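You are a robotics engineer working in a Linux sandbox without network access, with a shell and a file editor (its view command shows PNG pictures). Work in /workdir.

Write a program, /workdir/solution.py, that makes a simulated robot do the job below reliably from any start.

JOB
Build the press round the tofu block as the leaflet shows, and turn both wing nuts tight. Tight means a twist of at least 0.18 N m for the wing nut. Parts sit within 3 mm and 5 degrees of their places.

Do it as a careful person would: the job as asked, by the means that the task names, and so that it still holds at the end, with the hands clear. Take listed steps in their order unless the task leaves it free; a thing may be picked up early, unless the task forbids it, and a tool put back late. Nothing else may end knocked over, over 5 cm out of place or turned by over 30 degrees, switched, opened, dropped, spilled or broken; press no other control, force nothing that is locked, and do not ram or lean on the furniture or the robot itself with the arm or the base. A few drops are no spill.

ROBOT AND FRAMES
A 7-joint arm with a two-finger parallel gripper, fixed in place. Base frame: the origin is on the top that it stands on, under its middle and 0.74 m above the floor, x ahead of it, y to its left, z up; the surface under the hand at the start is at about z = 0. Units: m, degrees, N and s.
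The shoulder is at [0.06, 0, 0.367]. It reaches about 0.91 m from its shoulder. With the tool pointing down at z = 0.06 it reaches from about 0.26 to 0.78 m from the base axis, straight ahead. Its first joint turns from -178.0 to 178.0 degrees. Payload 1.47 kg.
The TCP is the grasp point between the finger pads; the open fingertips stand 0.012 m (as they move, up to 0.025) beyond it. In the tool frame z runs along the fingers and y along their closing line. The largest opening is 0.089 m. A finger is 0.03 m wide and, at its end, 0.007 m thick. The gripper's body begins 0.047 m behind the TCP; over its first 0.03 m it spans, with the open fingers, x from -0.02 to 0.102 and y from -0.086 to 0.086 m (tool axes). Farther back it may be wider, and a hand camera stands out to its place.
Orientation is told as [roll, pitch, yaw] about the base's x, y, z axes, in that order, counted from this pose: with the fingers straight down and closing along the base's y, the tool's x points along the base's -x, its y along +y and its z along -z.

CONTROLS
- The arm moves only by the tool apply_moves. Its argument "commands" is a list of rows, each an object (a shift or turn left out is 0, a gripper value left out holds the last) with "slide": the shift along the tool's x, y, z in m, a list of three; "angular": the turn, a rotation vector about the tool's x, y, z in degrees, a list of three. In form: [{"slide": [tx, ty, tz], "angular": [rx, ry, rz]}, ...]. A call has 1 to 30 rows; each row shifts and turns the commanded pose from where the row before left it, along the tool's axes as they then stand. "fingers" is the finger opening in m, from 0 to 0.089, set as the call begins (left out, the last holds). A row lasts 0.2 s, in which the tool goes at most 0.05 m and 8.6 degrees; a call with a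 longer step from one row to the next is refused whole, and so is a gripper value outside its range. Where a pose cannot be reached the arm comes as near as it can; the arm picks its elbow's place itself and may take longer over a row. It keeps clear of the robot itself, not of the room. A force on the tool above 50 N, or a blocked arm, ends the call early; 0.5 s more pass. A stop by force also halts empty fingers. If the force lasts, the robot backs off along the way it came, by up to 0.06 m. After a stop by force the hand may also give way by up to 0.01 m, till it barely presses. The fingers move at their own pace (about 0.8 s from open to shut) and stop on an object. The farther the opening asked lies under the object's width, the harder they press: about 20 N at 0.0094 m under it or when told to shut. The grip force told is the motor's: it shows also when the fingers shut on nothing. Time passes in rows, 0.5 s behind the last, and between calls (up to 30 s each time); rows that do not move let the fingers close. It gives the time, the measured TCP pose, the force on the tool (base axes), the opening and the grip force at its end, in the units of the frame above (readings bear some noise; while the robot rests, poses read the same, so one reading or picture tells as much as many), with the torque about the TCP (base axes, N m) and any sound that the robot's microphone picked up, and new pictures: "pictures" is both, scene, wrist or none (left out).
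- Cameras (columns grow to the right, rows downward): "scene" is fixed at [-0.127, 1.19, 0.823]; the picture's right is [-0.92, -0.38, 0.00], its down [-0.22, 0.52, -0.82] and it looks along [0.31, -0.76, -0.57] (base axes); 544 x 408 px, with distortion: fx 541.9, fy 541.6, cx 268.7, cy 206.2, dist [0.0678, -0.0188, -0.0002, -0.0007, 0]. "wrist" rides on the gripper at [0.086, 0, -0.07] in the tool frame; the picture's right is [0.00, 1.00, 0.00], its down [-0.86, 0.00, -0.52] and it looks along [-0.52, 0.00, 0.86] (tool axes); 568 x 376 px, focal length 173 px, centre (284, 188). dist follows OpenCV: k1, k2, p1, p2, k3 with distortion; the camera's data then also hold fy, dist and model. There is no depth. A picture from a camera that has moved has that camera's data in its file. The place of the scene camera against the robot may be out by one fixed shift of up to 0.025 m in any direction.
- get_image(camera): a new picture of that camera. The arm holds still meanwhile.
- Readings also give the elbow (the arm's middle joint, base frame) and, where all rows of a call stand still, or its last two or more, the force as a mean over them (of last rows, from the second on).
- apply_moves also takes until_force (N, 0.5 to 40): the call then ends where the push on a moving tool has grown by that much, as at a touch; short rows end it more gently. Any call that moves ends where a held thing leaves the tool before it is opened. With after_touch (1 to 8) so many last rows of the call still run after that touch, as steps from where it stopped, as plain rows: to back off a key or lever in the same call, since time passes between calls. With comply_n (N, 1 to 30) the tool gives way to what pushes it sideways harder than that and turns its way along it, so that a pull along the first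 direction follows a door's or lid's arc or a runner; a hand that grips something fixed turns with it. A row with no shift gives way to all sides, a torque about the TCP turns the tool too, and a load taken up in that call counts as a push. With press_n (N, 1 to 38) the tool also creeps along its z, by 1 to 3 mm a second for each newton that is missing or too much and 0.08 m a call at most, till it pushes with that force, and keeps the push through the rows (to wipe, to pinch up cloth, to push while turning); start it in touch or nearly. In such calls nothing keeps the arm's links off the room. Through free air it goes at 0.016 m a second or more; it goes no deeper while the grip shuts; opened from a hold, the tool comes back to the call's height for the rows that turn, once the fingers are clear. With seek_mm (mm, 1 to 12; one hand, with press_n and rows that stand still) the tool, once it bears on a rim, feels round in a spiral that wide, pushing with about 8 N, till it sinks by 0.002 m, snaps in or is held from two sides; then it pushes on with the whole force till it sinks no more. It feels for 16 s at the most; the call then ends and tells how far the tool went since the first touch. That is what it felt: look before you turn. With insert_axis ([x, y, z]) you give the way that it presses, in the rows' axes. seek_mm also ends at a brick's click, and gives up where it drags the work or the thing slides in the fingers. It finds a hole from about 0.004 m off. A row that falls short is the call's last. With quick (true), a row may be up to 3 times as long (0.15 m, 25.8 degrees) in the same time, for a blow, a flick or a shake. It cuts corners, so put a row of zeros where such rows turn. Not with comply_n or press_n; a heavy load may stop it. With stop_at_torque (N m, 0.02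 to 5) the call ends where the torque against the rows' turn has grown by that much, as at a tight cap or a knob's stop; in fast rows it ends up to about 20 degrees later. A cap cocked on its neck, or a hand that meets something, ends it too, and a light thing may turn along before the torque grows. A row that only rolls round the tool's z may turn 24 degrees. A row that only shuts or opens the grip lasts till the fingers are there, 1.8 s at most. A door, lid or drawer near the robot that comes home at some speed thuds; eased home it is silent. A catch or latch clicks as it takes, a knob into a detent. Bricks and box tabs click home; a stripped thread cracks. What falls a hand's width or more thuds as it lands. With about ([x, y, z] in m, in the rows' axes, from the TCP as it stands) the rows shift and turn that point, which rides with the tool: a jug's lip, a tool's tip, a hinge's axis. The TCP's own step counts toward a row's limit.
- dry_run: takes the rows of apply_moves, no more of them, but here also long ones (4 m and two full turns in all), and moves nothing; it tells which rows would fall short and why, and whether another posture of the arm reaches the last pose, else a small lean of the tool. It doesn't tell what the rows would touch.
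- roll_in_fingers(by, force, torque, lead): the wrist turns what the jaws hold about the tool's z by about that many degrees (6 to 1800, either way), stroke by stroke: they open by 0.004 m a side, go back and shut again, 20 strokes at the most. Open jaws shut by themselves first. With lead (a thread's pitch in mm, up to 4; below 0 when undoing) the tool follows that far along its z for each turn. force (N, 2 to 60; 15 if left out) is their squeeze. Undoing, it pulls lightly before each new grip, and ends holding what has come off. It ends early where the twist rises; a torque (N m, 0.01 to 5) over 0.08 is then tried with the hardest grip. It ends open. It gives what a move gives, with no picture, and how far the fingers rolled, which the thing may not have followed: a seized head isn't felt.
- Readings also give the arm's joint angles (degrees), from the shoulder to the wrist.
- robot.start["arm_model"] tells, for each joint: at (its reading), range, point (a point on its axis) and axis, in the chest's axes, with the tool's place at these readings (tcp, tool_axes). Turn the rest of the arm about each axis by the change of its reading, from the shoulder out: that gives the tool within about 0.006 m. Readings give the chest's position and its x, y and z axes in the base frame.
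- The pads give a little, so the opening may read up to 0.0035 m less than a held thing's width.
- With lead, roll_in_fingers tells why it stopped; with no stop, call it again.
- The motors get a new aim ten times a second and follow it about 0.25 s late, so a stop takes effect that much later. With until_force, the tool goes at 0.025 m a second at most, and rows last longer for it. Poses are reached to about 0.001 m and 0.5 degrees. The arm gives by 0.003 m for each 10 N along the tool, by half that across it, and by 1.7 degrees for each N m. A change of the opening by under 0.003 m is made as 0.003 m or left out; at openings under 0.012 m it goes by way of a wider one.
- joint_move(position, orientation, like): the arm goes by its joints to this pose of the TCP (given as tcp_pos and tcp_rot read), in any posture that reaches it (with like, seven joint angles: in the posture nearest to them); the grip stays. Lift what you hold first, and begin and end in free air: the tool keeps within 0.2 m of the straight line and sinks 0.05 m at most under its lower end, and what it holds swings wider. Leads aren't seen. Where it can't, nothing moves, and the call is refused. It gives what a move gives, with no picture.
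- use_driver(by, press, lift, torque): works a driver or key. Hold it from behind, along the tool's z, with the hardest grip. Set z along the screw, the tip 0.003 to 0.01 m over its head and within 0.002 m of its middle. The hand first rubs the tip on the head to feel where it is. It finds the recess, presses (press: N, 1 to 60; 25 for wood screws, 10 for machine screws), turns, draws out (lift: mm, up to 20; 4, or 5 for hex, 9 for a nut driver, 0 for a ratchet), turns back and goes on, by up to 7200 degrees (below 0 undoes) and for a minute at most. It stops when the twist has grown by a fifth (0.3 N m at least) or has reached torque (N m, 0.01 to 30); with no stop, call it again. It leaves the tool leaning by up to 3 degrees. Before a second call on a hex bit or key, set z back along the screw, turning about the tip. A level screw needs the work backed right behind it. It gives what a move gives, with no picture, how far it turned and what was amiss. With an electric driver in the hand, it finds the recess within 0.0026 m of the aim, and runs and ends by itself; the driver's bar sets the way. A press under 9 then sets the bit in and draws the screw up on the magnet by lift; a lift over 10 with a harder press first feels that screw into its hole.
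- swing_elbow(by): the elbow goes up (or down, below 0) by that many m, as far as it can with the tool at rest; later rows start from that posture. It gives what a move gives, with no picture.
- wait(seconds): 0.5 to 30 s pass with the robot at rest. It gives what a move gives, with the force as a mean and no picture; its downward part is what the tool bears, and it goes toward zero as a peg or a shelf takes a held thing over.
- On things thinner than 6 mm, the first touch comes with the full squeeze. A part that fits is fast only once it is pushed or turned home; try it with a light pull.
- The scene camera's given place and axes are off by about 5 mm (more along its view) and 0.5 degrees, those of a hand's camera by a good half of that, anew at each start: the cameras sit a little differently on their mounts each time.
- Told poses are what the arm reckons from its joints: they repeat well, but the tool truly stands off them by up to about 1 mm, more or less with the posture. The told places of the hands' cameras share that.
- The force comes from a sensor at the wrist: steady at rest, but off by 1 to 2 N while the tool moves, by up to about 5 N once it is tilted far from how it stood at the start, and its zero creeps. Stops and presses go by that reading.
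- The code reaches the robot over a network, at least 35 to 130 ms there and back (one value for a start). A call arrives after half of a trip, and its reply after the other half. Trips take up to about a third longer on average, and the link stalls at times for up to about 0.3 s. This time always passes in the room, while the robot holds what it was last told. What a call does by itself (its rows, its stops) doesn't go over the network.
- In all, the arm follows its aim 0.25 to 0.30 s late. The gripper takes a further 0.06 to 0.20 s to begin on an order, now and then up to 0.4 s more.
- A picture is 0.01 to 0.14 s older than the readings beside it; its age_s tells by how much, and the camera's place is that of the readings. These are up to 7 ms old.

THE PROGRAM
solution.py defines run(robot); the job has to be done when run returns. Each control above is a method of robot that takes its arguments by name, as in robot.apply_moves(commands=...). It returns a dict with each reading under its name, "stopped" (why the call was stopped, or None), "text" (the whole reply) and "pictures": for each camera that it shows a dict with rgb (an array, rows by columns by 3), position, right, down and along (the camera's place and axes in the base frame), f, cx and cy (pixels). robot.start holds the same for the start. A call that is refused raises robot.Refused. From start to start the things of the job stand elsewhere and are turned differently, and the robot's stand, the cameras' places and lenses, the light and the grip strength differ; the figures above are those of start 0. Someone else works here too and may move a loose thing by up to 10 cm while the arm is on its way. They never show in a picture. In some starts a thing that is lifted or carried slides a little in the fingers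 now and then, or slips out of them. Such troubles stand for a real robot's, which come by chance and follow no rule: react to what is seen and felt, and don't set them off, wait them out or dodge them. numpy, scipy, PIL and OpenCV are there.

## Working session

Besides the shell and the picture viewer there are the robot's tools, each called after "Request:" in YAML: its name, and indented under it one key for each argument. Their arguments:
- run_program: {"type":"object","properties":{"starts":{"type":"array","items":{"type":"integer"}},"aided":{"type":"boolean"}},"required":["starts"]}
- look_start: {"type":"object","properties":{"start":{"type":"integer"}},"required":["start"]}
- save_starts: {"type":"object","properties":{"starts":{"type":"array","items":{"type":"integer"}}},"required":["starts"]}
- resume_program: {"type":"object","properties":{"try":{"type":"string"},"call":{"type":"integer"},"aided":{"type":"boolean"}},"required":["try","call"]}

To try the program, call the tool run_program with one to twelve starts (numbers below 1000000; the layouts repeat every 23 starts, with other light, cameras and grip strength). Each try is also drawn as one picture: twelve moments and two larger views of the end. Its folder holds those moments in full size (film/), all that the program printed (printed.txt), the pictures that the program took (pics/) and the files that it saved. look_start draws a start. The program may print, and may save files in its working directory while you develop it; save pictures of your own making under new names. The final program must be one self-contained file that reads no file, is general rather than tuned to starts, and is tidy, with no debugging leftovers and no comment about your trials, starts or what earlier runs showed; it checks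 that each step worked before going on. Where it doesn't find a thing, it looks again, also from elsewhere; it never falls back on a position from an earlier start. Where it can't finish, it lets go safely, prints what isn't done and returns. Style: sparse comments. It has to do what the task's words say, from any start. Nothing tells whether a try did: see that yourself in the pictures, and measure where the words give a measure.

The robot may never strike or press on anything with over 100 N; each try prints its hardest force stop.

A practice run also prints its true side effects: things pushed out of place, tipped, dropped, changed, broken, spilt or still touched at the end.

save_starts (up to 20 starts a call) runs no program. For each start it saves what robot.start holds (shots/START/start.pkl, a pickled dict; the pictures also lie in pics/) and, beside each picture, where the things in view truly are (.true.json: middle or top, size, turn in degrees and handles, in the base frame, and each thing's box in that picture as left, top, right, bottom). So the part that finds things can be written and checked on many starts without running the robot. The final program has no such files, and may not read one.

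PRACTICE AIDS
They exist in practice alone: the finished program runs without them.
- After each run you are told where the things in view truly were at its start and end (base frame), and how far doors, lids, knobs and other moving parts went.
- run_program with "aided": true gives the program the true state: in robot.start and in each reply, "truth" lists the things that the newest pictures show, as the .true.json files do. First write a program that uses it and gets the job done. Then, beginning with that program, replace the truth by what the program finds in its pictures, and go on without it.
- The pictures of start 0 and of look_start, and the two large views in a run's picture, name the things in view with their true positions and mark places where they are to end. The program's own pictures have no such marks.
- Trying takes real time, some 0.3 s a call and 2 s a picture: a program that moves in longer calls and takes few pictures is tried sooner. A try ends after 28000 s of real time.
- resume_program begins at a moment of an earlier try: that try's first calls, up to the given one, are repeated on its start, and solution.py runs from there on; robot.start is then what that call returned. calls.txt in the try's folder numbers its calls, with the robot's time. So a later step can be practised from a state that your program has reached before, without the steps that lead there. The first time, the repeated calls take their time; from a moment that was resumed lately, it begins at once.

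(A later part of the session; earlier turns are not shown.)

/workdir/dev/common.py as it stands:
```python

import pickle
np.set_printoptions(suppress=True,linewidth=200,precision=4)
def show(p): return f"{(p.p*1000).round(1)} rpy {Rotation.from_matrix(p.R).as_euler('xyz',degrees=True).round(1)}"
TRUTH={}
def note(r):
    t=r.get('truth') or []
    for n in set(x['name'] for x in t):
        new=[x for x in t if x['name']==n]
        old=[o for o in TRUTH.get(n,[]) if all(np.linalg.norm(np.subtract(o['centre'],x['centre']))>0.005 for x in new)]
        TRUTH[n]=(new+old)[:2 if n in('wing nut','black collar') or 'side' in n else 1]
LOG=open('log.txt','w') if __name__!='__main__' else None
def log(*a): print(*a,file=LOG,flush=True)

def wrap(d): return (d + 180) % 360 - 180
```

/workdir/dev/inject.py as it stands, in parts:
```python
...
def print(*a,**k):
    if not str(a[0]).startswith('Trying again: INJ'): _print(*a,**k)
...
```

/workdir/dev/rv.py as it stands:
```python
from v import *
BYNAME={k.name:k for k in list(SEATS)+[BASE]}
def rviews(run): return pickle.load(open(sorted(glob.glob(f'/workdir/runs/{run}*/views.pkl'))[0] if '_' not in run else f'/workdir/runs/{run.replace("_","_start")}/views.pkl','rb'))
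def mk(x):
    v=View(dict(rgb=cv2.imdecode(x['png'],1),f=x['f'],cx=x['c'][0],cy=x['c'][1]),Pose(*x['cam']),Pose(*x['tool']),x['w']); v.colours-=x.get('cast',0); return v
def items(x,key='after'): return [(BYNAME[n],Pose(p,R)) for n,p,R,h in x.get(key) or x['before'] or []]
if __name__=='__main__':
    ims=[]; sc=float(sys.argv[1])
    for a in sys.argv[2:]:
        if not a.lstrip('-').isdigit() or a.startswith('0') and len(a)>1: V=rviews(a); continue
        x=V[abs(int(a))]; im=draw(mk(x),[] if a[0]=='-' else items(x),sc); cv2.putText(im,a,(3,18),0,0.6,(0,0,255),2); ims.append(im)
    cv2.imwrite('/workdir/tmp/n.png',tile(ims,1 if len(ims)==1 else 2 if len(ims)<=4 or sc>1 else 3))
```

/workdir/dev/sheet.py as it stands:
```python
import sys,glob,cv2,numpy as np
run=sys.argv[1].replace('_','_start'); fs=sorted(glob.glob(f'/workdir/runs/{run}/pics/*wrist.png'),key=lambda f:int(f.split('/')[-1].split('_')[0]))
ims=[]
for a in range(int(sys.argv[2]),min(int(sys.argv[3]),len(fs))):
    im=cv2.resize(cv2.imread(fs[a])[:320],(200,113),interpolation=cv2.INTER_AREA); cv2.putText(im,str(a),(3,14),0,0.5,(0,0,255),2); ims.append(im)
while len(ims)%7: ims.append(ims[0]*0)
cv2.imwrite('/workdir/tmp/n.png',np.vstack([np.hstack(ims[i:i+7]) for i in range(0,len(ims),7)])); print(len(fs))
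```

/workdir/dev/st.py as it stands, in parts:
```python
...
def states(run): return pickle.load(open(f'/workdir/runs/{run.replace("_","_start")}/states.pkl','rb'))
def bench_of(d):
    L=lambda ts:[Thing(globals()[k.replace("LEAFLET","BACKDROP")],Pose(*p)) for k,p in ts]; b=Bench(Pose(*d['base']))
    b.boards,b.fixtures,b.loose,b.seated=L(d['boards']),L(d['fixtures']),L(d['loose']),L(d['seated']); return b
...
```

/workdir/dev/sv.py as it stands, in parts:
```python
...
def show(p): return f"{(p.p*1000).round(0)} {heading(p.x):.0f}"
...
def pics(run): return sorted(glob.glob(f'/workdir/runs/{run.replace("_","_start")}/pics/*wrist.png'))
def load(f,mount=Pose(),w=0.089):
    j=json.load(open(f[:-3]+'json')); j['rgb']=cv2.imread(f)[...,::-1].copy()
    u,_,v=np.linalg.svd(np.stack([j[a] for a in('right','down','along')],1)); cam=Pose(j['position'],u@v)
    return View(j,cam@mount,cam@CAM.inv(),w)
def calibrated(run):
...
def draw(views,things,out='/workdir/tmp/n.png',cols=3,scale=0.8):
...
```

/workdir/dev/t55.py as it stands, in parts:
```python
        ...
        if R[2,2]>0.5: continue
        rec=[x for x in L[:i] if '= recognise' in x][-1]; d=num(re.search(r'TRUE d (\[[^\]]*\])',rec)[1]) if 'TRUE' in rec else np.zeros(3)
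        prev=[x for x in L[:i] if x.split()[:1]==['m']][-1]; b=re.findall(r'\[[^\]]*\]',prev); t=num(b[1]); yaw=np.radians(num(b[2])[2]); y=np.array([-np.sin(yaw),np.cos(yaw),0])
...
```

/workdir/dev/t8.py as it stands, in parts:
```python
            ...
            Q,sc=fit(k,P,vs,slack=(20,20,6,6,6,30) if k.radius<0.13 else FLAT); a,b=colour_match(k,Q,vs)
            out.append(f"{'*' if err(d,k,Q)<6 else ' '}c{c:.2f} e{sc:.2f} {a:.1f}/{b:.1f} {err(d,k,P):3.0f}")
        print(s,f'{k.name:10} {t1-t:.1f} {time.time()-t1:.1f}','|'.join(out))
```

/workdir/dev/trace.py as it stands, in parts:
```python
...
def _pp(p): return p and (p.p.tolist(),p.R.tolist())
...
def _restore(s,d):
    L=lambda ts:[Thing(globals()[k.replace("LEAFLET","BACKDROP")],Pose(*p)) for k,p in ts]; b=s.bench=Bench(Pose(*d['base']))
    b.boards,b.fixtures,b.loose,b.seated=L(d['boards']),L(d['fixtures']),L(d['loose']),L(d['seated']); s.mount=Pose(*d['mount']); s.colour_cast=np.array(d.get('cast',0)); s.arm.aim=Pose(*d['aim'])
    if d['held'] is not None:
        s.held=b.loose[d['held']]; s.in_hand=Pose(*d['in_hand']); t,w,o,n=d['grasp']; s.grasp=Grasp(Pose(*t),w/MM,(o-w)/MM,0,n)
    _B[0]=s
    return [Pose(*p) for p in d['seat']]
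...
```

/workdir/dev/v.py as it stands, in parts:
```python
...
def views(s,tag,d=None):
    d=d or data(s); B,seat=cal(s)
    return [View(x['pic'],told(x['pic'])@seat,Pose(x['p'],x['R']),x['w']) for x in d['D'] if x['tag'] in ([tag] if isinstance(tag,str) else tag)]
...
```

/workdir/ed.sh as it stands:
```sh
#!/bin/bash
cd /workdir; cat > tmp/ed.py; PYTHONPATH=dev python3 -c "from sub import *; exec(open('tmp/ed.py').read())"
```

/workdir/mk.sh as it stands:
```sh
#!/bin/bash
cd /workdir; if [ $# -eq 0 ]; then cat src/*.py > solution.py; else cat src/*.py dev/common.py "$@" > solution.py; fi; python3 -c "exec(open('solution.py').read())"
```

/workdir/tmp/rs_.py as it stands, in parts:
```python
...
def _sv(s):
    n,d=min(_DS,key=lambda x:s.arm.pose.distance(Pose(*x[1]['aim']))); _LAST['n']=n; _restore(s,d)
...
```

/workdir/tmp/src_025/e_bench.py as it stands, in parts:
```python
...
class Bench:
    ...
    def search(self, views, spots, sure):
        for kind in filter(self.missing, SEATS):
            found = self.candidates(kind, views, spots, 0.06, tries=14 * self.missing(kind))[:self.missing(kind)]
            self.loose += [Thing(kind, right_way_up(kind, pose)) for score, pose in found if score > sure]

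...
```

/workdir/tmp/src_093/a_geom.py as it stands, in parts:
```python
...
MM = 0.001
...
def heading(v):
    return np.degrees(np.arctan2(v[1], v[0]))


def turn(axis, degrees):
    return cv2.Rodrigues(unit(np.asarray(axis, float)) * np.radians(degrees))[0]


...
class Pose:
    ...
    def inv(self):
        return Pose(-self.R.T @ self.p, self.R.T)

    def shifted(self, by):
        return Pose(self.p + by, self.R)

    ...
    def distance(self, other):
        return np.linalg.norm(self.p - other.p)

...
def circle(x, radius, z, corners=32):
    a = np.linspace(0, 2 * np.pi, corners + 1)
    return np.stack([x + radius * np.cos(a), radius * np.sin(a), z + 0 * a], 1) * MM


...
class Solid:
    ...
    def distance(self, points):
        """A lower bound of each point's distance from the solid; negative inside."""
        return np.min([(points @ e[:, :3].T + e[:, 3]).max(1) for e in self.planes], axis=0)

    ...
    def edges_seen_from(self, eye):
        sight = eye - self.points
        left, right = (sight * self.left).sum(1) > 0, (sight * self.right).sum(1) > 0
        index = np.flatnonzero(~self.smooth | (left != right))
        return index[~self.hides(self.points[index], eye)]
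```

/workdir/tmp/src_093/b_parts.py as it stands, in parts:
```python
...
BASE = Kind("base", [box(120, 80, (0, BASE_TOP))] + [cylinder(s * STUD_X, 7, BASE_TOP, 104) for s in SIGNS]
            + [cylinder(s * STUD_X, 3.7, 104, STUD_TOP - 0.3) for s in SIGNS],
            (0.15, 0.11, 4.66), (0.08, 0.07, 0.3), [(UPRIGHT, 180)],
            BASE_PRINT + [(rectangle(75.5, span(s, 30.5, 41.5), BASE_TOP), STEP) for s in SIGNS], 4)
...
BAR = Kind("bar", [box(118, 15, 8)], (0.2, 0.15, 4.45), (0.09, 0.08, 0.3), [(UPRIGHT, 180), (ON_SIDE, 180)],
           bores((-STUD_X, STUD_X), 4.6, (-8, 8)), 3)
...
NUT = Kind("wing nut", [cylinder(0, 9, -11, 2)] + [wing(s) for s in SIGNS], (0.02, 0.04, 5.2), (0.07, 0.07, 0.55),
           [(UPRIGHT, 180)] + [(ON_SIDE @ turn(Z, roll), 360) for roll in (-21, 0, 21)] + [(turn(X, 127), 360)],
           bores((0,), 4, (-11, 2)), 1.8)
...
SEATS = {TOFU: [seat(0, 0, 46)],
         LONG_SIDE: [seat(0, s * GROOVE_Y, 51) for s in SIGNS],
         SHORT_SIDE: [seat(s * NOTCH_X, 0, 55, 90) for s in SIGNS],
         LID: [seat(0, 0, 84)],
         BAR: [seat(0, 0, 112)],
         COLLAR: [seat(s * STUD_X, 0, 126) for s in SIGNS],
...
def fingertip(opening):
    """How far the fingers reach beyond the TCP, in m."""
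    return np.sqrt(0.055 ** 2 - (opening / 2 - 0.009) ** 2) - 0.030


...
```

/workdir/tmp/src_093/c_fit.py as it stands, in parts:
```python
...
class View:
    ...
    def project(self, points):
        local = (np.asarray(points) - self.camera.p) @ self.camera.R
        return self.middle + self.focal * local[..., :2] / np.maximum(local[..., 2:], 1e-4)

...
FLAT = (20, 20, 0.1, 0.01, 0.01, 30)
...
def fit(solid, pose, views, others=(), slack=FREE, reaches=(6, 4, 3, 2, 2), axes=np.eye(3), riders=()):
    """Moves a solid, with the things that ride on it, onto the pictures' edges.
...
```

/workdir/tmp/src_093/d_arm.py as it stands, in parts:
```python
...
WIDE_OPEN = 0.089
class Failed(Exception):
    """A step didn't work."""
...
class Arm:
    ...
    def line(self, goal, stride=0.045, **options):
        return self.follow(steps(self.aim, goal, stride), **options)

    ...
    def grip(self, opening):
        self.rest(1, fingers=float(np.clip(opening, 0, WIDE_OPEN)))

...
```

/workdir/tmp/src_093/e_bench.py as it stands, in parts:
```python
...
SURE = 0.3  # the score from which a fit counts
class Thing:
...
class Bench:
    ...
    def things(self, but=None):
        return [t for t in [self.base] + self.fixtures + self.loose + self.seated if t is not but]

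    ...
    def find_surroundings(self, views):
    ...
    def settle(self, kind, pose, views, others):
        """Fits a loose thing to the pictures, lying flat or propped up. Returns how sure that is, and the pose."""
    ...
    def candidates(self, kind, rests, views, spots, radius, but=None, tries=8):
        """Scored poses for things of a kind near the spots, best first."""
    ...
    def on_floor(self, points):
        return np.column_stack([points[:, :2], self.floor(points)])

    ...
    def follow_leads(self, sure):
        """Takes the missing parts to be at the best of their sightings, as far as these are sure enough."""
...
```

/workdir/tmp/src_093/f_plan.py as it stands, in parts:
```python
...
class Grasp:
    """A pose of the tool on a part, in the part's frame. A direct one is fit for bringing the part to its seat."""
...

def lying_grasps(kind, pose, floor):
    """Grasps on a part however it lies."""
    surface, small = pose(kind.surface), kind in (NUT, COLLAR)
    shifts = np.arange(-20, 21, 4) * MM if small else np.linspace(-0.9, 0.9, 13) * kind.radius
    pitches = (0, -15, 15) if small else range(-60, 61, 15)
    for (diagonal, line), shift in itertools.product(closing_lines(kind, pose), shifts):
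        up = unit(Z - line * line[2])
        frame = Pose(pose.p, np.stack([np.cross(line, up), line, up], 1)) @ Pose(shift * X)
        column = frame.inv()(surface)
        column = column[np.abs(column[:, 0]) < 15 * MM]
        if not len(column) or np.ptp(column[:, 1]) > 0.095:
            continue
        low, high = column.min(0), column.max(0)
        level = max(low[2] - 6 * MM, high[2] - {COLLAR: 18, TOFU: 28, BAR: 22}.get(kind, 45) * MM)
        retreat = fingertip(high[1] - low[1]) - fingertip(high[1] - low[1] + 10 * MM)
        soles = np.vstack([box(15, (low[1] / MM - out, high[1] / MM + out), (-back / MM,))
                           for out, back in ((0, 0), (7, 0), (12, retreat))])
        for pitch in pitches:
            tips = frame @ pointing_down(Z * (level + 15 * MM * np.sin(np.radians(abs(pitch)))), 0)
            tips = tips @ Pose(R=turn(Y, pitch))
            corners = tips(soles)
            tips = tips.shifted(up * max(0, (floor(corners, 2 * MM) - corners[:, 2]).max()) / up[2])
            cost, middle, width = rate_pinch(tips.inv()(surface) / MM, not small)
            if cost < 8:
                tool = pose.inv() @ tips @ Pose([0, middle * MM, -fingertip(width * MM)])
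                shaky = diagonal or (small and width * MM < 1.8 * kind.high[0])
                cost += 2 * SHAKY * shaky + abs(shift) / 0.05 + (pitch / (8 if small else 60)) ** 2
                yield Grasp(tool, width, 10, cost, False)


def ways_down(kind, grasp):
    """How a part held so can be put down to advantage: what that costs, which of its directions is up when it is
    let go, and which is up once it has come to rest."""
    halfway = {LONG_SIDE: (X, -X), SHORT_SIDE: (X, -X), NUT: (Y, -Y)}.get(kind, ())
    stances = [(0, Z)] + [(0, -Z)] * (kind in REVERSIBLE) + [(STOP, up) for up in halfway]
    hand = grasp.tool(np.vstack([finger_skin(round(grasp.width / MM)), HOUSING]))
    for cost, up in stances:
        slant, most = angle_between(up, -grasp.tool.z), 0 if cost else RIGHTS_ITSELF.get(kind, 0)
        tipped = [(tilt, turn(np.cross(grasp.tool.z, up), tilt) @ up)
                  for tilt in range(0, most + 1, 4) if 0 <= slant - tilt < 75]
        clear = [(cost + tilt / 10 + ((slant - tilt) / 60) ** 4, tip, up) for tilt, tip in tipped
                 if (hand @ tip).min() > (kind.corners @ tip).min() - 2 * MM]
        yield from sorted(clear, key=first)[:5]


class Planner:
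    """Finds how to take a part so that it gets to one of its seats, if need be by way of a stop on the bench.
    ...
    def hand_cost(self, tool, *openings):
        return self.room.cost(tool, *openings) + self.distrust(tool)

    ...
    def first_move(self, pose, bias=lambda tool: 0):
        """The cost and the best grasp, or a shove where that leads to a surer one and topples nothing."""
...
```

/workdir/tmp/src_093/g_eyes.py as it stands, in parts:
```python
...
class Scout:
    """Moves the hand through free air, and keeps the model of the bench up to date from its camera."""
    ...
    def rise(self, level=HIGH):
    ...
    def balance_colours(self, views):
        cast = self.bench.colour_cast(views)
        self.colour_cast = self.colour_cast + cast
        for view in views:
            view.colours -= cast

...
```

View /workdir/tmp/n.png

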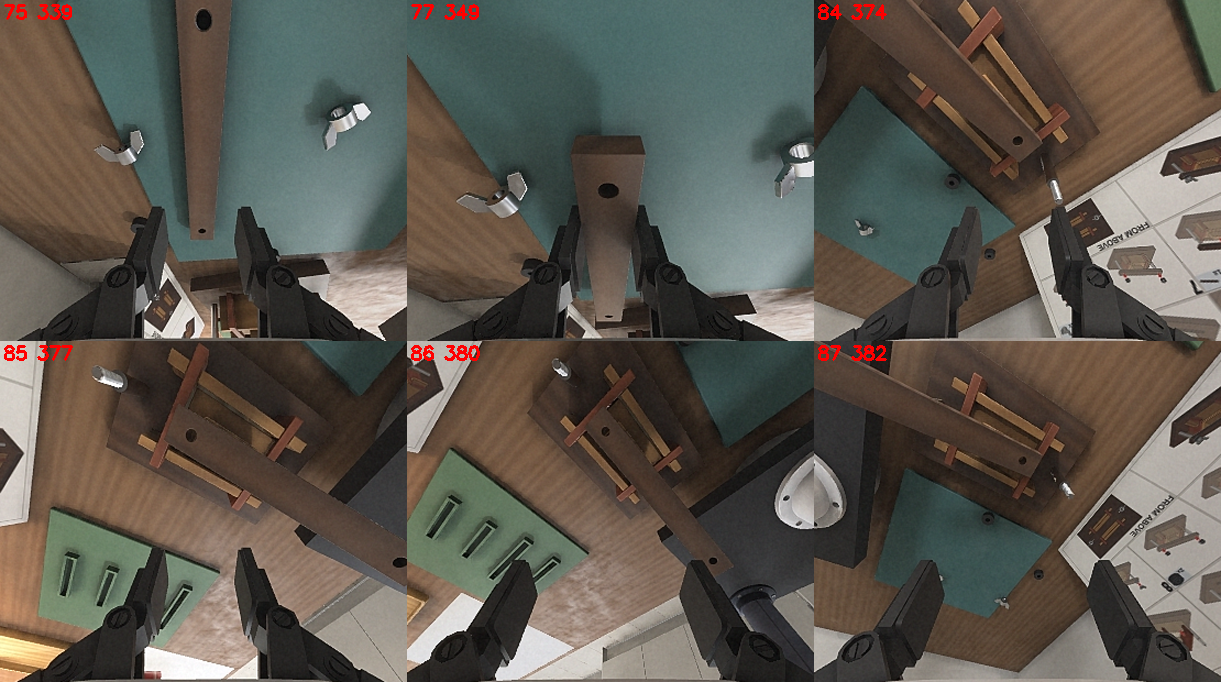

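```bash
cd /workdir && cat > dev/t73.py <<'E'
from sv import *
base,mount,V=calibrated('094_240'); fs=pics('094_240'); end=Pose([.284,.164,0],turn(Z,178))
bar=Pose([.384,-.172,.018],turn(Z,78)); W=[load(fs[i],mount,0.044) for i in (75,76,77)]
for v,dz in zip(W,(0,0,.016)):
    r=sorted([fit(BAR,(bar@Pose(s*MM*X)).shifted(dz*Z),[v],(),FLAT) for s in range(-100,101,10)],key=second)[::-1]
    print(*[f'{show(p)} {s:.2f} |' for p,s in r[:2]], 'at start',round(fit(BAR,bar.shifted(dz*Z),[v],(),FLAT)[1],2))
b=Bench(base); b.find_surroundings(V)
s,p=b.settle(BAR,bar,W[:2],b.things()); print('settle',s,show(p),'last alone',fit(BAR,p,W[1:2],b.things(),reaches=(2,2))[1],b.settle(BAR,p,W[1:2],b.things())[0])
draw(W,[(BASE,base),(BAR,bar)],scale=0.85)
E
cd dev; python3 t73.py
```

```text
[ 385. -171.   18.] 78 0.88 | [ 380. -193.   18.] 78 0.83 | at start 0.88
[ 397. -113.   18.] 77 0.77 | [ 399. -106.   18.] 77 0.70 | at start 0.54
[ 398. -112.   34.] 78 0.80 | [401. -95.  34.] 78 0.62 | at start 0.5
settle 0.6180343459272756 [ 385. -171.   18.] 78 last alone 0.5329005609959045 0.0777698954054083
```

View /workdir/tmp/n.png

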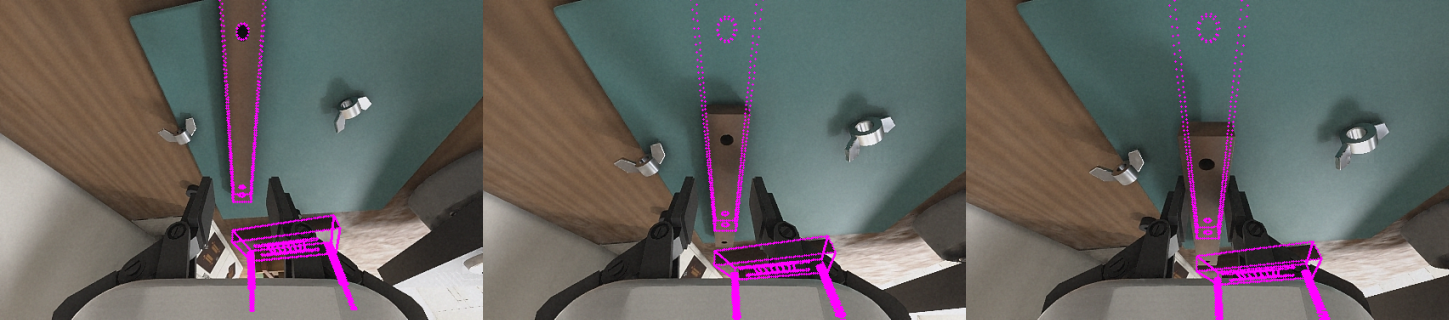

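```bash
cd /workdir && cat > dev/t74.py <<'E'
from rv import *
from st import states,bench_of
from multiprocessing import Pool
def one(f):
    run=f.split('/')[-2].replace('start',''); out=[]
    try: V=rviews(run); d=list(states(run).values())[0]; b=bench_of(d)
    except Exception: return []
    for l in open(f):
        if '= recognise' in l and ' bar ' in l:
            i=int(l.split(' v')[-1]); x=V[i]; it=items(x); p=[p for k,p in it if k is BAR][0]; oth=[Thing(k,q) for k,q in it if k is not BAR]+b.fixtures
            s,q=b.settle(BAR,p,[mk(x)],oth); out.append((round(s,2),round(q.distance(p)*1000,1),run,i))
    return out
with Pool(2) as P: R=sum(P.map(one,sorted(glob.glob('/workdir/runs/0[5-8]*/log.txt'))),[])
print(len(R),[tuple(map(str,r)) for r in sorted(R)[:6]],[tuple(map(str,r)) for r in sorted(R,key=lambda r:-r[1])[:6]],sep='\n')
E
cat > dev/t75.py <<'E'
from sv import *
base,mount,V=calibrated('094_237'); fs=pics('094_237')
s=Scout.__new__(Scout); s.bench=b=Bench(base); s.colour_cast=0; s.balance_colours(V); b.find_surroundings(V); s.balance_colours(V)
for k in SEATS:
    for seat in SEATS[k]:
        if k is not NUT or (base@seat).p[1]<-0.2: b.seated.append(Thing(k,base@seat))
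def ld(i):
    v=load(fs[i],mount,0.035); v.colours-=s.colour_cast; return v
if __name__=='__main__':
  ims=[]
  for i in 86,91,101,122,146:
    W=[ld(i-1),ld(i)]; spot=b.on_floor(W[-1].tool.p[None]+W[-1].tool.z*0.03)
    r=sorted(b.candidates(NUT,NUT.rests,W,spot,0.03),key=first)[::-1]; sc,p=r[0]
    th=Thing(NUT,p); b.loose=[th]; c,g=Planner(b,th).first_move(p); t=p@g.tool
    print(i,f'{sc:.2f}',show(p),'z',p.z.round(2),'x',p.x.round(2),'| plan',round(c,1),type(g).__name__,round(g.cost,1),'w',round(g.width*1000),show(t),t.z.round(2),'| was',show(W[-1].tool),W[-1].tool.z.round(2))
    b.loose=[]; v=W[-1]; im=cv2.resize(v.rgb[...,::-1],None,fx=2,fy=2,interpolation=cv2.INTER_CUBIC)
    for x,y in (v.project(p(NUT.points[NUT.edges_seen_from(p.inv()(v.camera.p))]))*2+.5).round().astype(int): cv2.circle(im,(x,y),1,(255,0,255),-1)
    ims.append(im[260:520,440:700])
  cv2.imwrite('/workdir/tmp/n.png',np.hstack(ims))
E
cd dev; python3 t74.py; python3 t75.py; cd ..; awk '/get_image/{n++} n>=85&&n<=101{printf "%s%s %s; ",($4=="get_image"?"["n"] ":""),$1,$2}' runs/094_start237/calls.txt
```

```text
89
[('0.51', '0.0', '084_122', '68'), ('0.58', '4.6', '084_122', '69'), ('0.59', '9.1', '087_138', '75'), ('0.6', '0.0', '087_138', '74'), ('0.63', '0.3', '052_9', '57'), ('0.64', '0.2', '087_147', '87')]
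[('0.79', '9.1', '084_107', '60'), ('0.59', '9.1', '087_138', '75'), ('0.65', '9.0', '084_107', '61'), ('0.58', '4.6', '084_122', '69'), ('0.72', '3.6', '087_161', '59'), ('0.81', '2.5', '084_115', '72')]
86 0.67 [ 317. -680.   19.] 16 z [ 0.28 -0.96 -0.03] x [0.91 0.26 0.32] | plan 31.2 Grasp 3.1 w 39 [ 312. -673.   37.] -74 [ 0.11  0.03 -0.99] | was [ 311. -673.   67.] -74 [ 0.12  0.03 -0.99]
91 0.74 [ 318. -712.    9.] -62 z [-0.87 -0.49  0.06] x [ 0.45 -0.84 -0.31] | plan 30.5 Grasp 15.2 w 13 [ 301. -697.   38.] -31 [ 0.22 -0.13 -0.97] | was [ 303. -697.   58.] -32 [ 0.22 -0.13 -0.97]
101 0.73 [ 316. -718.    9.] -82 z [-0.99 -0.15  0.05] x [ 0.12 -0.93 -0.34] | plan 30.2 Grasp 14.9 w 13 [ 305. -699.   38.] -51 [ 0.16 -0.2  -0.97] | was [ 304. -697.   60.] -53 [ 0.15 -0.2  -0.97]
122 0.69 [ 316. -722.    9.] -89 z [-1.   -0.02  0.  ] x [ 0.01 -0.95 -0.3 ] | plan 33.4 Grasp 17.9 w 12 [ 308. -701.   38.] -59 [ 0.13 -0.22 -0.97] | was [ 307. -701.   58.] 120 [ 0.13 -0.23 -0.97]
146 0.68 [ 316. -725.    9.] -94 z [-1.    0.06  0.02] x [-0.06 -0.95 -0.3 ] | plan 31.6 Grasp 16.2 w 13 [ 309. -703.   38.] -63 [ 0.12 -0.23 -0.97] | was [ 308. -703.   58.] 117 [ 0.12 -0.23 -0.96]
[85] 444 873.7; 445 879.5; [86] 446 879.6; 447 884.0; 448 887.0; 449 889.1; 450 890.0; 451 891.3; 452 892.9; [87] 453 893.0; 454 894.3; 455 895.6; 456 897.0; 457 899.7; 458 901.0; 459 903.4; [88] 460 903.5; 461 907.8; [89] 462 907.9; 463 917.2; 464 922.8; [90] 465 922.9; 466 927.1; [91] 467 927.2; 468 930.5; 469 932.5; 470 934.2; 471 935.1; 472 936.4; 473 937.3; 474 939.9; 475 941.5; 476 945.2; [92] 477 945.3; 478 949.6; [93] 479 949.7; 480 958.9; [94] 481 959.0; 482 963.5; [95] 483 963.6; 484 982.0; [96] 485 982.1; 486 987.8; [97] 487 987.9; 488 995.5; [98] 489 995.6; 490 999.8; [99] 491 999.9; 492 1009.1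; 493 1014.6; [100] 494 1014.7; 495 1018.8; [101] 496 1018.9; 497 1022.1; 498 1024.4; 499 1026.0; 500 1026.8; 501 1028.3; 502 1029.3; 503 1031.9; 504 1033.5; 505 1036.6; 
```

View /workdir/tmp/n.png

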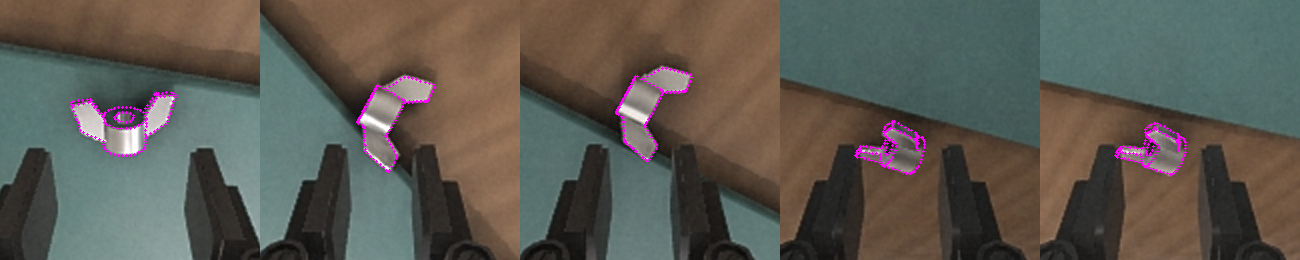

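```bash
cd /workdir && ./ed.sh <<'E'
sub('g_eyes','''        if score < SURE or fit(kind, pose, views[-1:], others, reaches=(2, 2))[1] < 0.8 * SURE:
''','''        latest, borne_out = fit(kind, pose, views[-1:], others, reaches=(2, 2))
        if kind is BAR:  # Its long edges look the same when it has been moved along them.
            borne_out, latest = bench.settle(kind, pose, views[-1:], others)
        if score < SURE or borne_out < 0.8 * SURE or (kind is BAR and latest.distance(pose) > 0.015):
''')
sub('c_fit','np.arange(-45, 46)','np.arange(-45, 46)')
E
cat > dev/t76.py <<'E'
from t75 import *
import t75,sv,inspect
src=open('/workdir/src/f_plan.py').read(); src=src[src.index('def lying_grasps'):src.index('def ways_down')]
src=src.replace('(0, -15, 15) if small','(0,-15,15,-30,30) if small').replace("shaky = diagonal","c0=cost; shaky = diagonal").replace('yield Grasp(tool, width, 10, cost, False)','yield Grasp(tool, width, 10, cost, False),c0,diagonal,(heading(line)-heading(pose.x))%180,shift,pitch')
exec(src,sv.__dict__)
for i in 91,146:
    W=[ld(i-1),ld(i)]; spot=b.on_floor(W[-1].tool.p[None]+W[-1].tool.z*0.03)
    sc,p=max(b.candidates(NUT,NUT.rests,W,spot,0.03),key=first); th=Thing(NUT,p); b.loose=[th]; P=Planner(b,th); out=[]
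    for g,c0,d,a,sh,pi in sv.lying_grasps(NUT,p,b.floor):
        h=P.hand_cost(p@g.tool,g.width,g.opening)
        if h<np.inf: out.append((round(c0,1),round(a),round(sh*1000),pi,round(g.width*1000),round(h,1),round(min(map(first,ways_down(NUT,g)),default=99),1)))
    print(i,len(out)); print(np.array(sorted(out)[:24:2])); b.loose=[]
E
cd dev; python3 t76.py; cd ..; for r in runs/0[6-9]*_start{7,122,214}; do echo $r $(grep -c . $r/printed.txt) $(grep nut $r/printed.txt | cut -c15-50); done; python3 dev/sheet.py 092_214 72 100
```

```text
91 156
[[  0.6 106.   -8.   30.   14.    0.2   3. ]
 [  1.  151.   -8.   30.    8.    1.6   1.6]
 [  1.1  31.   -4.  -15.   35.    2.1  12. ]
 [  1.1  46.   -4.   15.   34.    0.6  12.1]
 [  1.2  31.    0.  -15.   35.    1.6  12. ]
 [  1.2  46.    0.  -15.   34.    0.8  12.1]
 [  1.3  46.   -4.  -15.   35.    1.   12.1]
 [  1.3 121.   -8.   30.   13.    0.2   2.4]
 [  1.4  46.   -8.   15.   33.    0.5  12.1]
 [  1.4  46.    4.   30.   34.    0.2  12.3]
 [  1.4 121.  -16.   15.   13.    0.4   2.8]
 [  1.7  46.    0.  -30.   33.    0.2  12.3]]
146 91
[[  1.5 120.   -8.   30.   13.    0.2   2.5]
 [  1.7 150.   -8.   30.    8.    0.2   2. ]
 [  1.8 135.  -16.  -30.   36.    0.4  99. ]
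 [  1.9 120.   -4.   30.   14.    0.2   2.5]
 [  2.4 120.  -16.   15.   13.    0.3   3.1]
 [  2.5 165.   -8.  -30.   25.    0.7   2.9]
 [  2.9 135.  -12.  -30.   34.    0.4  99. ]
 [  3.4 135.  -20.  -30.   35.    0.4  99. ]
 [  3.7 120.    0.  -30.   20.    0.7  99. ]
 [  3.8 120.   -8.  -15.   32.    2.   99. ]
 [  4.   90.  -20.  -30.   22.    0.4  99. ]
 [  4.1 135.   -8.   30.   10.    0.2   2.2]]
runs/0[6-9]*_start7
runs/083_start122 5 the wing nut isn't in the fingers. uilt and both wing nuts are tight.
runs/084_start122 7 uilt and both wing nuts are tight.
runs/092_start214 2 the wing nut isn't in the fingers. uilt and both wing nuts are tight.
99grep: runs/0[6-9]*_start7/printed.txt: No such file or directory
grep: runs/0[6-9]*_start7/printed.txt: No such file or directory
```

View /workdir/tmp/n.png

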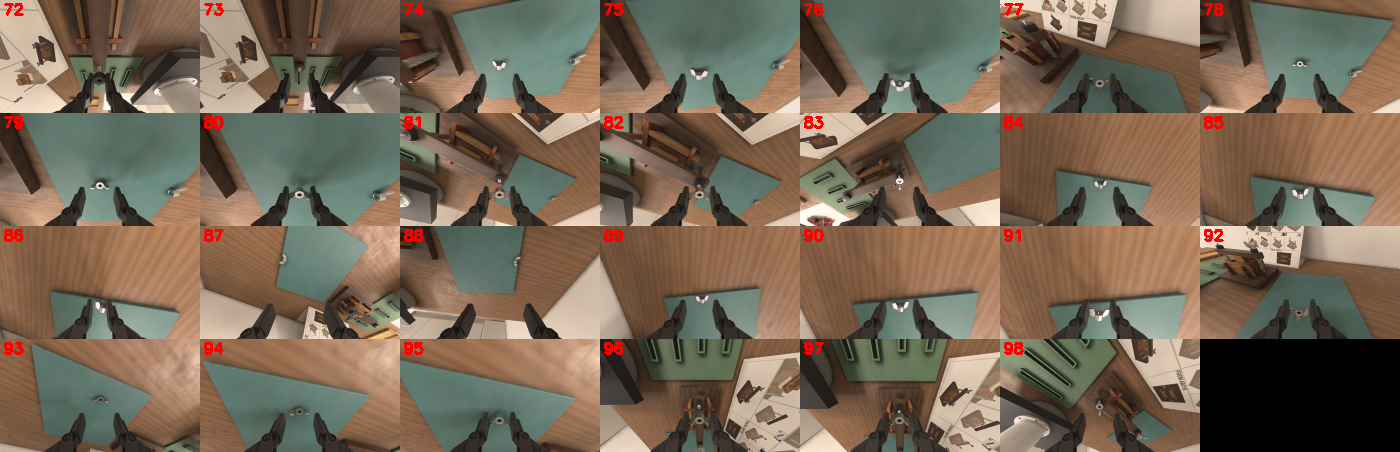

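```bash
cd /workdir && grep -A3 "^def wing" src/b_parts.py; cat > dev/t77.py <<'E'
from t75 import *
import sv
src=open('/workdir/src/f_plan.py').read(); src=src[src.index('def lying_grasps'):src.index('def ways_down')]
src=src.replace("shaky = diagonal","c0=cost; shaky = diagonal").replace('yield Grasp(tool, width, 10, cost, False)','yield Grasp(tool, width, 10, cost, False),c0,line[2],shift,pitch')
src=src.replace('(0, -15, 15) if small','(0,-7,7,-15,15) if small')
exec(src.replace('def lying_grasps','def lg'),sv.__dict__)
for i in 86,:
    W=[ld(i-1),ld(i)]; spot=b.on_floor(W[-1].tool.p[None]+W[-1].tool.z*0.03)
    sc,p=max(b.candidates(NUT,NUT.rests,W,spot,0.03),key=first); th=Thing(NUT,p); b.loose=[th]; P=Planner(b,th); out=[]
    for g,c0,lz,sh,pi in sv.lg(NUT,p,b.floor):
        h=P.hand_cost(p@g.tool,g.width,g.opening); w=min(map(first,ways_down(NUT,g)),default=99)
        q=g.tool.inv()(NUT.surface)/MM; cx=[q[q[:,1].argmax()],q[q[:,1].argmin()]]
        if h<np.inf: out.append(np.round([g.cost+h+w,c0,h,w,np.degrees(lz),sh*1000,pi,cx[0][0],cx[1][0],fingertip(g.width)/MM-cx[0][2],fingertip(g.width)/MM-cx[1][2]],1))
    print('total pinch hand down lean shift pitch x1 x2 d1 d2'); print(np.array(sorted(out,key=first)[:10]))
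E
cd dev; python3 t77.py; cd ..; grep -n -A9 "> reach_for wing nut \[ 31[0-9.]* -6[78]" runs/08[2-4]_start{122,7}/log.txt 2>/dev/null | cut -d- -f3- | cut -c1-190 | head -24
```

```text
def wing(sign):
    outline = [(7, 2), (18, 9), (21, 21.5), (13.5, 22), (7, 11.5)]
    return np.array([(sign * x, y, z - 11) for x, z in outline for y in (-1.5, 1.5)]) * MM

total pinch hand down lean shift pitch x1 x2 d1 d2
[[ 7.6  0.7  1.2  4.7  6.8 16.   7.  -5.3 -4.7  1.5  7. ]
 [ 7.8  1.2  0.9  4.7  6.8 12.   7.  -1.4 -0.8  1.   6.5]
 [ 7.9  1.6  0.6  4.7  6.8  8.   7.   2.6  3.2  0.5  6. ]
 [ 8.   1.6  0.8  4.7  0.   8.   7.   2.5  4.1  1.3 11.7]
 [ 8.3  1.6  1.   4.7  0.  12.   7.  -1.4  0.1  1.8 12.2]
 [ 8.5  2.3  0.6  4.7  0.   4.   7.   6.5  8.1  0.9 11.2]
 [ 8.6  1.1  1.6  4.7  6.8 20.   7.  -9.3 -8.7  2.   7.5]
 [ 8.8  1.6  1.4  4.7  0.  16.   7.  -5.4 -3.9  2.3 12.7]
 [ 8.8  2.8  0.5  4.7  6.8  4.   7.   6.6  7.2  0.   5.5]
 [10.   2.1  2.1  4.7  0.  20.   7.  -9.4 -7.8  2.8 13.2]]
```

```bash
cd /workdir && python3 - <<'E'
import glob,re,collections
C=collections.defaultdict(lambda:[0,0])
for f in sorted(glob.glob('runs/0[3-9]*/log.txt')):
    L=open(f).read().split('\n')
    for i,l in enumerate(L):
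        if '> reach_for wing nut' in l and i+12<len(L):
            m=re.search(r"'fingers': ([\d.]+)",L[i+1]); T='\n'.join(L[i:i+12])
            if not m or '> take' not in T: continue
            w=float(m[1])*1000-10; roll=abs(float(re.search(r'rpy \[\s*(\S+)',l)[1]))
            k=('upright' if roll<30 else 'lying', 0 if w<16.2 else 1 if w<30 else 2 if w<38 else 3)
            C[k][0]+=1; C[k][1]+='! take' not in T
print(sorted(C.items()))
E
sed -n 1,30p dev/rsm.py | cut -c1-220
```

```text
[(('lying', 0), [1, 1]), (('lying', 1), [2, 1]), (('lying', 2), [2, 0]), (('lying', 3), [79, 70]), (('upright', 1), [1, 1]), (('upright', 3), [73, 73])]
"rsm.py run:call ... [extra.py]: builds a solution.py that resumes from whichever logged state fits"
import sys,pickle,os
D=[];extra=[a for a in sys.argv[1:] if a.endswith('.py')]
for a in sys.argv[1:]:
    if a in extra: continue
    run,call=a.split(':'); S=pickle.load(open(f'/workdir/runs/{run.replace("_","_start")}/states.pkl','rb'))
    D.append((int(call),[v for k,v in S.items() if k[0]==int(call)][0]))
t=f"""
_DS={D!r}
def _sv(s):
    n,d=min(_DS,key=lambda x:s.arm.pose.distance(Pose(*x[1]['aim']))); _LAST['n']=n; _restore(s,d)
Builder.survey=_sv
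"""
open('/workdir/tmp/rs_.py','w').write(t); os.system('/workdir/mk.sh dev/trace.py tmp/rs_.py '+' '.join(extra))
```

```bash
cd /workdir && ./ed.sh <<'E'
sub('f_plan','pitches = (0, -15, 15) if small','pitches = (0, -4, 4, -15, 15, -30, 30) if small')
sub('f_plan','(pitch / (8 if small else 60)) ** 2','(abs(pitch) / 4 if small else (pitch / 60) ** 2)')
sub('g_eyes','''        bench.follow_leads(0.45)
        parts = [thing for thing in bench.loose if thing.kind is kind]
        if not parts:
            raise Failed(f"the {kind.name} wasn't found")
        return parts
''','''        for _ in range(2):
            bench.follow_leads(0.45)
            parts = [thing for thing in bench.loose if thing.kind is kind]
            if parts:
                return parts
            bench.phantoms.clear()
        raise Failed(f"the {kind.name} wasn't found")
''')
E
cd dev; time python3 t75.py | cut -d'|' -f2; cat > rsu.py <<'E'
"rsu.py run call x y yaw: traced resume of an untraced run, with all seated but the nut with the greater y"
from sv import *
run=sys.argv[1]; base,mount,V=calibrated(run)
s=Scout.__new__(Scout); s.bench=b=Bench(base); s.colour_cast=0; s.balance_colours(V); b.find_surroundings(V); s.balance_colours(V)
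x,y,yaw=map(float,sys.argv[3:6]); base=Pose([x,y,0],turn(Z,yaw))
KN={id(v):k for k,v in list(globals().items()) if isinstance(v,Solid)}; pp=lambda p:(p.p.tolist(),p.R.tolist()); L=lambda ts:[(KN[id(k)],pp(p)) for k,p in ts]
seated=[(k,base@t) for k in SEATS for t in SEATS[k] if k is not NUT or (base@t).p[1]<y]
d=dict(base=pp(base),boards=L(b.boards),fixtures=L(b.fixtures),loose=[],seated=L(seated),mount=pp(mount),cast=np.float64(s.colour_cast).tolist(),held=None,seat=[])
open('/workdir/tmp/rs_.py','w').write(f"\n_D={d!r}\n_N0[0]={sys.argv[2]}\ndef _sv(s):\n    _restore(s,dict(_D,aim=_pp(s.arm.pose))); s.trail=[np.array([.32,-.69,0])]; s.rise(); s.arm.grip(WIDE_OPEN)\nBuilder.survey=_sv\ndef _stop(s,seat): raise SystemError('reached line_up')\nBuilder.line_up=_stop\n")
os.system('/workdir/mk.sh dev/trace.py tmp/rs_.py')
E
python3 rsu.py 094_237 441 .338 -.217 -90; cd ..; awk '/get_image/{n++; if(n>=83&&n<=84)print n,$0}' runs/094_start237/calls.txt runs/092_start214/calls.txt;  awk '/get_image/{n++; if(n>=83&&n<=84)print n,$0}' runs/092_start214/calls.txt
```

```text
 plan 19.5 Grasp 1.7 w 42 [ 315. -683.   38.] -74 [ 0.13 -0.03 -0.99] 
 plan 30.7 Grasp 15.5 w 13 [ 301. -697.   38.] -31 [ 0.22 -0.13 -0.97] 
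 plan 30.5 Grasp 15.2 w 13 [ 305. -699.   38.] -51 [ 0.16 -0.2  -0.97] 
 plan 33.2 Grasp 19.6 w 8 [ 303. -704.   39.] 151 [ 0.44 -0.24 -0.87] 
 plan 31.9 Grasp 16.4 w 13 [ 309. -703.   38.] -63 [ 0.12 -0.23 -0.97] 
83 437 853.6 s get_image
84 440 861.8 s get_image
83 426 825.7 s get_image
84 429 835.1 s get_image
real	0m14.758s
user	0m14.697s
sys	0m0.056s
```

Request:
resume_program:
  try: "094_start237"
  call: 442

```text
start 237: the program ran to its end; ended at 1009 s after 64 calls; force stops 0; side effects: tp nut1 is still touched; picture: runs/095_start237/film.png
truly, at the start (base frame, m): tofu press base middle [0.338, -0.217, 0.07], turned -90.0 degrees; tofu block middle [0.191, -0.418, 0.028], turned 18.0 degrees; long mould side middle [0.196, 0.067, 0.041], turned -91.0 degrees; short mould side middle [0.346, 0.065, 0.037], turned -91.0 degrees; black collar middle [0.285, -0.397, 0.016], turned -106.0 degrees; long mould side middle [0.271, 0.066, 0.041], turned -91.0 degrees; short mould side middle [0.421, 0.064, 0.037], turned -91.0 degrees; black collar middle [0.271, -0.694, 0.016], turned -63.0 degrees; press lid middle [0.213, -0.549, 0.03], turned -35.0 degrees; press bar middle [0.448, -0.552, 0.018], turned 16.0 degrees; wing nut middle [0.297, -0.466, 0.019], turned 93.0 degrees; wing nut middle [0.32, -0.68, 0.019], turned 17.0 degrees; green board middle [0.311, 0.086, 0.011], turned -91.0 degrees; bamboo tray middle [0.478, 0.45, 0.011], turned -90.0 degrees; tofu press leaflet middle [0.588, -0.22, 0.133], turned -90.0 degrees
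truly, at the end (base frame, m): tofu press base middle [0.338, -0.217, 0.07], turned -90.0 degrees; long mould side middle [0.301, -0.217, 0.051], turned 90.0 degrees; short mould side middle [0.337, -0.165, 0.055], turned 180.0 degrees; black collar middle [0.337, -0.315, 0.126], turned 173.0 degrees; long mould side middle [0.373, -0.217, 0.051], turned -90.0 degrees; short mould side middle [0.337, -0.269, 0.055], turned 180.0 degrees; black collar middle [0.338, -0.12, 0.126], turned 158.0 degrees; press lid middle [0.337, -0.218, 0.084], turned -90.0 degrees; press bar middle [0.338, -0.217, 0.112], turned 90.0 degrees; wing nut middle [0.337, -0.315, 0.143], turned -18.0 degrees; wing nut middle [0.308, -0.491, 0.038], turned 107.0 degrees; teal board middle [0.281, -0.543, 0.005], turned -81.0 degrees; tofu press leaflet middle [0.588, -0.22, 0.133], turned -90.0 degrees
Trying again: the wing nut isn't in the fingers.
Traceback (most recent call last):
  File "solution.py", line 2168, in run
    try: _run(_R(robot))
         ~~~~^^^^^^^^^^^
  File "solution.py", line 2061, in run
    builder.mount_part(builder.bench.parts_left()[0])
    ~~~~~~~~~~~~~~~~~~^^^^^^^^^^^^^^^^^^^^^^^^^^^^^^^
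  File "solution.py", line 2111, in g
    try: r=f(self,*a,**k)
           ~^^^^^^^^^^^^^
  File "solution.py", line 2032, in mount_part
    step(thing)
    ~~~~^^^^^^^
  File "solution.py", line 2111, in g
    try: r=f(self,*a,**k)
           ~^^^^^^^^^^^^^
  File "solution.py", line 2015, in attempt
    self.line_up(seat)
    ~~~~~~~~~~~~^^^^^^
  File "solution.py", line 2178, in _stop
    def _stop(s,seat): raise SystemError('reached line_up')
                       ^^^^^^^^^^^^^^^^^^^^^^^^^^^^^^^^^^^^
SystemError: reached line_up

cpu 23 pics 15
```

Request:
resume_program:
  try: "094_start237"
  call: 462

```text
start 237: the program ran to its end; ended at 1079 s after 65 calls; force stops 0; side effects: tp nut1 is still touched; picture: runs/096_start237/film.png
truly, at the start (base frame, m): tofu press base middle [0.338, -0.217, 0.07], turned -90.0 degrees; tofu block middle [0.191, -0.418, 0.028], turned 18.0 degrees; long mould side middle [0.196, 0.067, 0.041], turned -91.0 degrees; short mould side middle [0.346, 0.065, 0.037], turned -91.0 degrees; black collar middle [0.285, -0.397, 0.016], turned -106.0 degrees; long mould side middle [0.271, 0.066, 0.041], turned -91.0 degrees; short mould side middle [0.421, 0.064, 0.037], turned -91.0 degrees; black collar middle [0.271, -0.694, 0.016], turned -63.0 degrees; press lid middle [0.213, -0.549, 0.03], turned -35.0 degrees; press bar middle [0.448, -0.552, 0.018], turned 16.0 degrees; wing nut middle [0.297, -0.466, 0.019], turned 93.0 degrees; wing nut middle [0.32, -0.68, 0.019], turned 17.0 degrees; green board middle [0.311, 0.086, 0.011], turned -91.0 degrees; bamboo tray middle [0.478, 0.45, 0.011], turned -90.0 degrees; tofu press leaflet middle [0.588, -0.22, 0.133], turned -90.0 degrees
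truly, at the end (base frame, m): tofu press base middle [0.338, -0.217, 0.07], turned -90.0 degrees; long mould side middle [0.301, -0.217, 0.051], turned 90.0 degrees; short mould side middle [0.337, -0.165, 0.055], turned 180.0 degrees; long mould side middle [0.373, -0.217, 0.051], turned -90.0 degrees; short mould side middle [0.337, -0.269, 0.055], turned 180.0 degrees; press lid middle [0.337, -0.218, 0.084], turned -90.0 degrees; press bar middle [0.338, -0.217, 0.112], turned 90.0 degrees; wing nut middle [0.248, -0.489, 0.037], turned -63.0 degrees; teal board middle [0.281, -0.543, 0.005], turned -81.0 degrees; tofu press leaflet middle [0.588, -0.22, 0.133], turned -90.0 degrees
Trying again: the fingers shut on no wing nut.
Traceback (most recent call last):
  File "solution.py", line 2168, in run
    try: _run(_R(robot))
         ~~~~^^^^^^^^^^^
  File "solution.py", line 2061, in run
    builder.mount_part(builder.bench.parts_left()[0])
    ~~~~~~~~~~~~~~~~~~^^^^^^^^^^^^^^^^^^^^^^^^^^^^^^^
  File "solution.py", line 2111, in g
    try: r=f(self,*a,**k)
           ~^^^^^^^^^^^^^
  File "solution.py", line 2032, in mount_part
    step(thing)
    ~~~~^^^^^^^
  File "solution.py", line 2111, in g
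    try: r=f(self,*a,**k)
           ~^^^^^^^^^^^^^
  File "solution.py", line 2015, in attempt
    self.line_up(seat)
    ~~~~~~~~~~~~^^^^^^
  File "solution.py", line 2178, in _stop
    def _stop(s,seat): raise SystemError('reached line_up')
                       ^^^^^^^^^^^^^^^^^^^^^^^^^^^^^^^^^^^^
SystemError: reached line_up

cpu 42 pics 19
```

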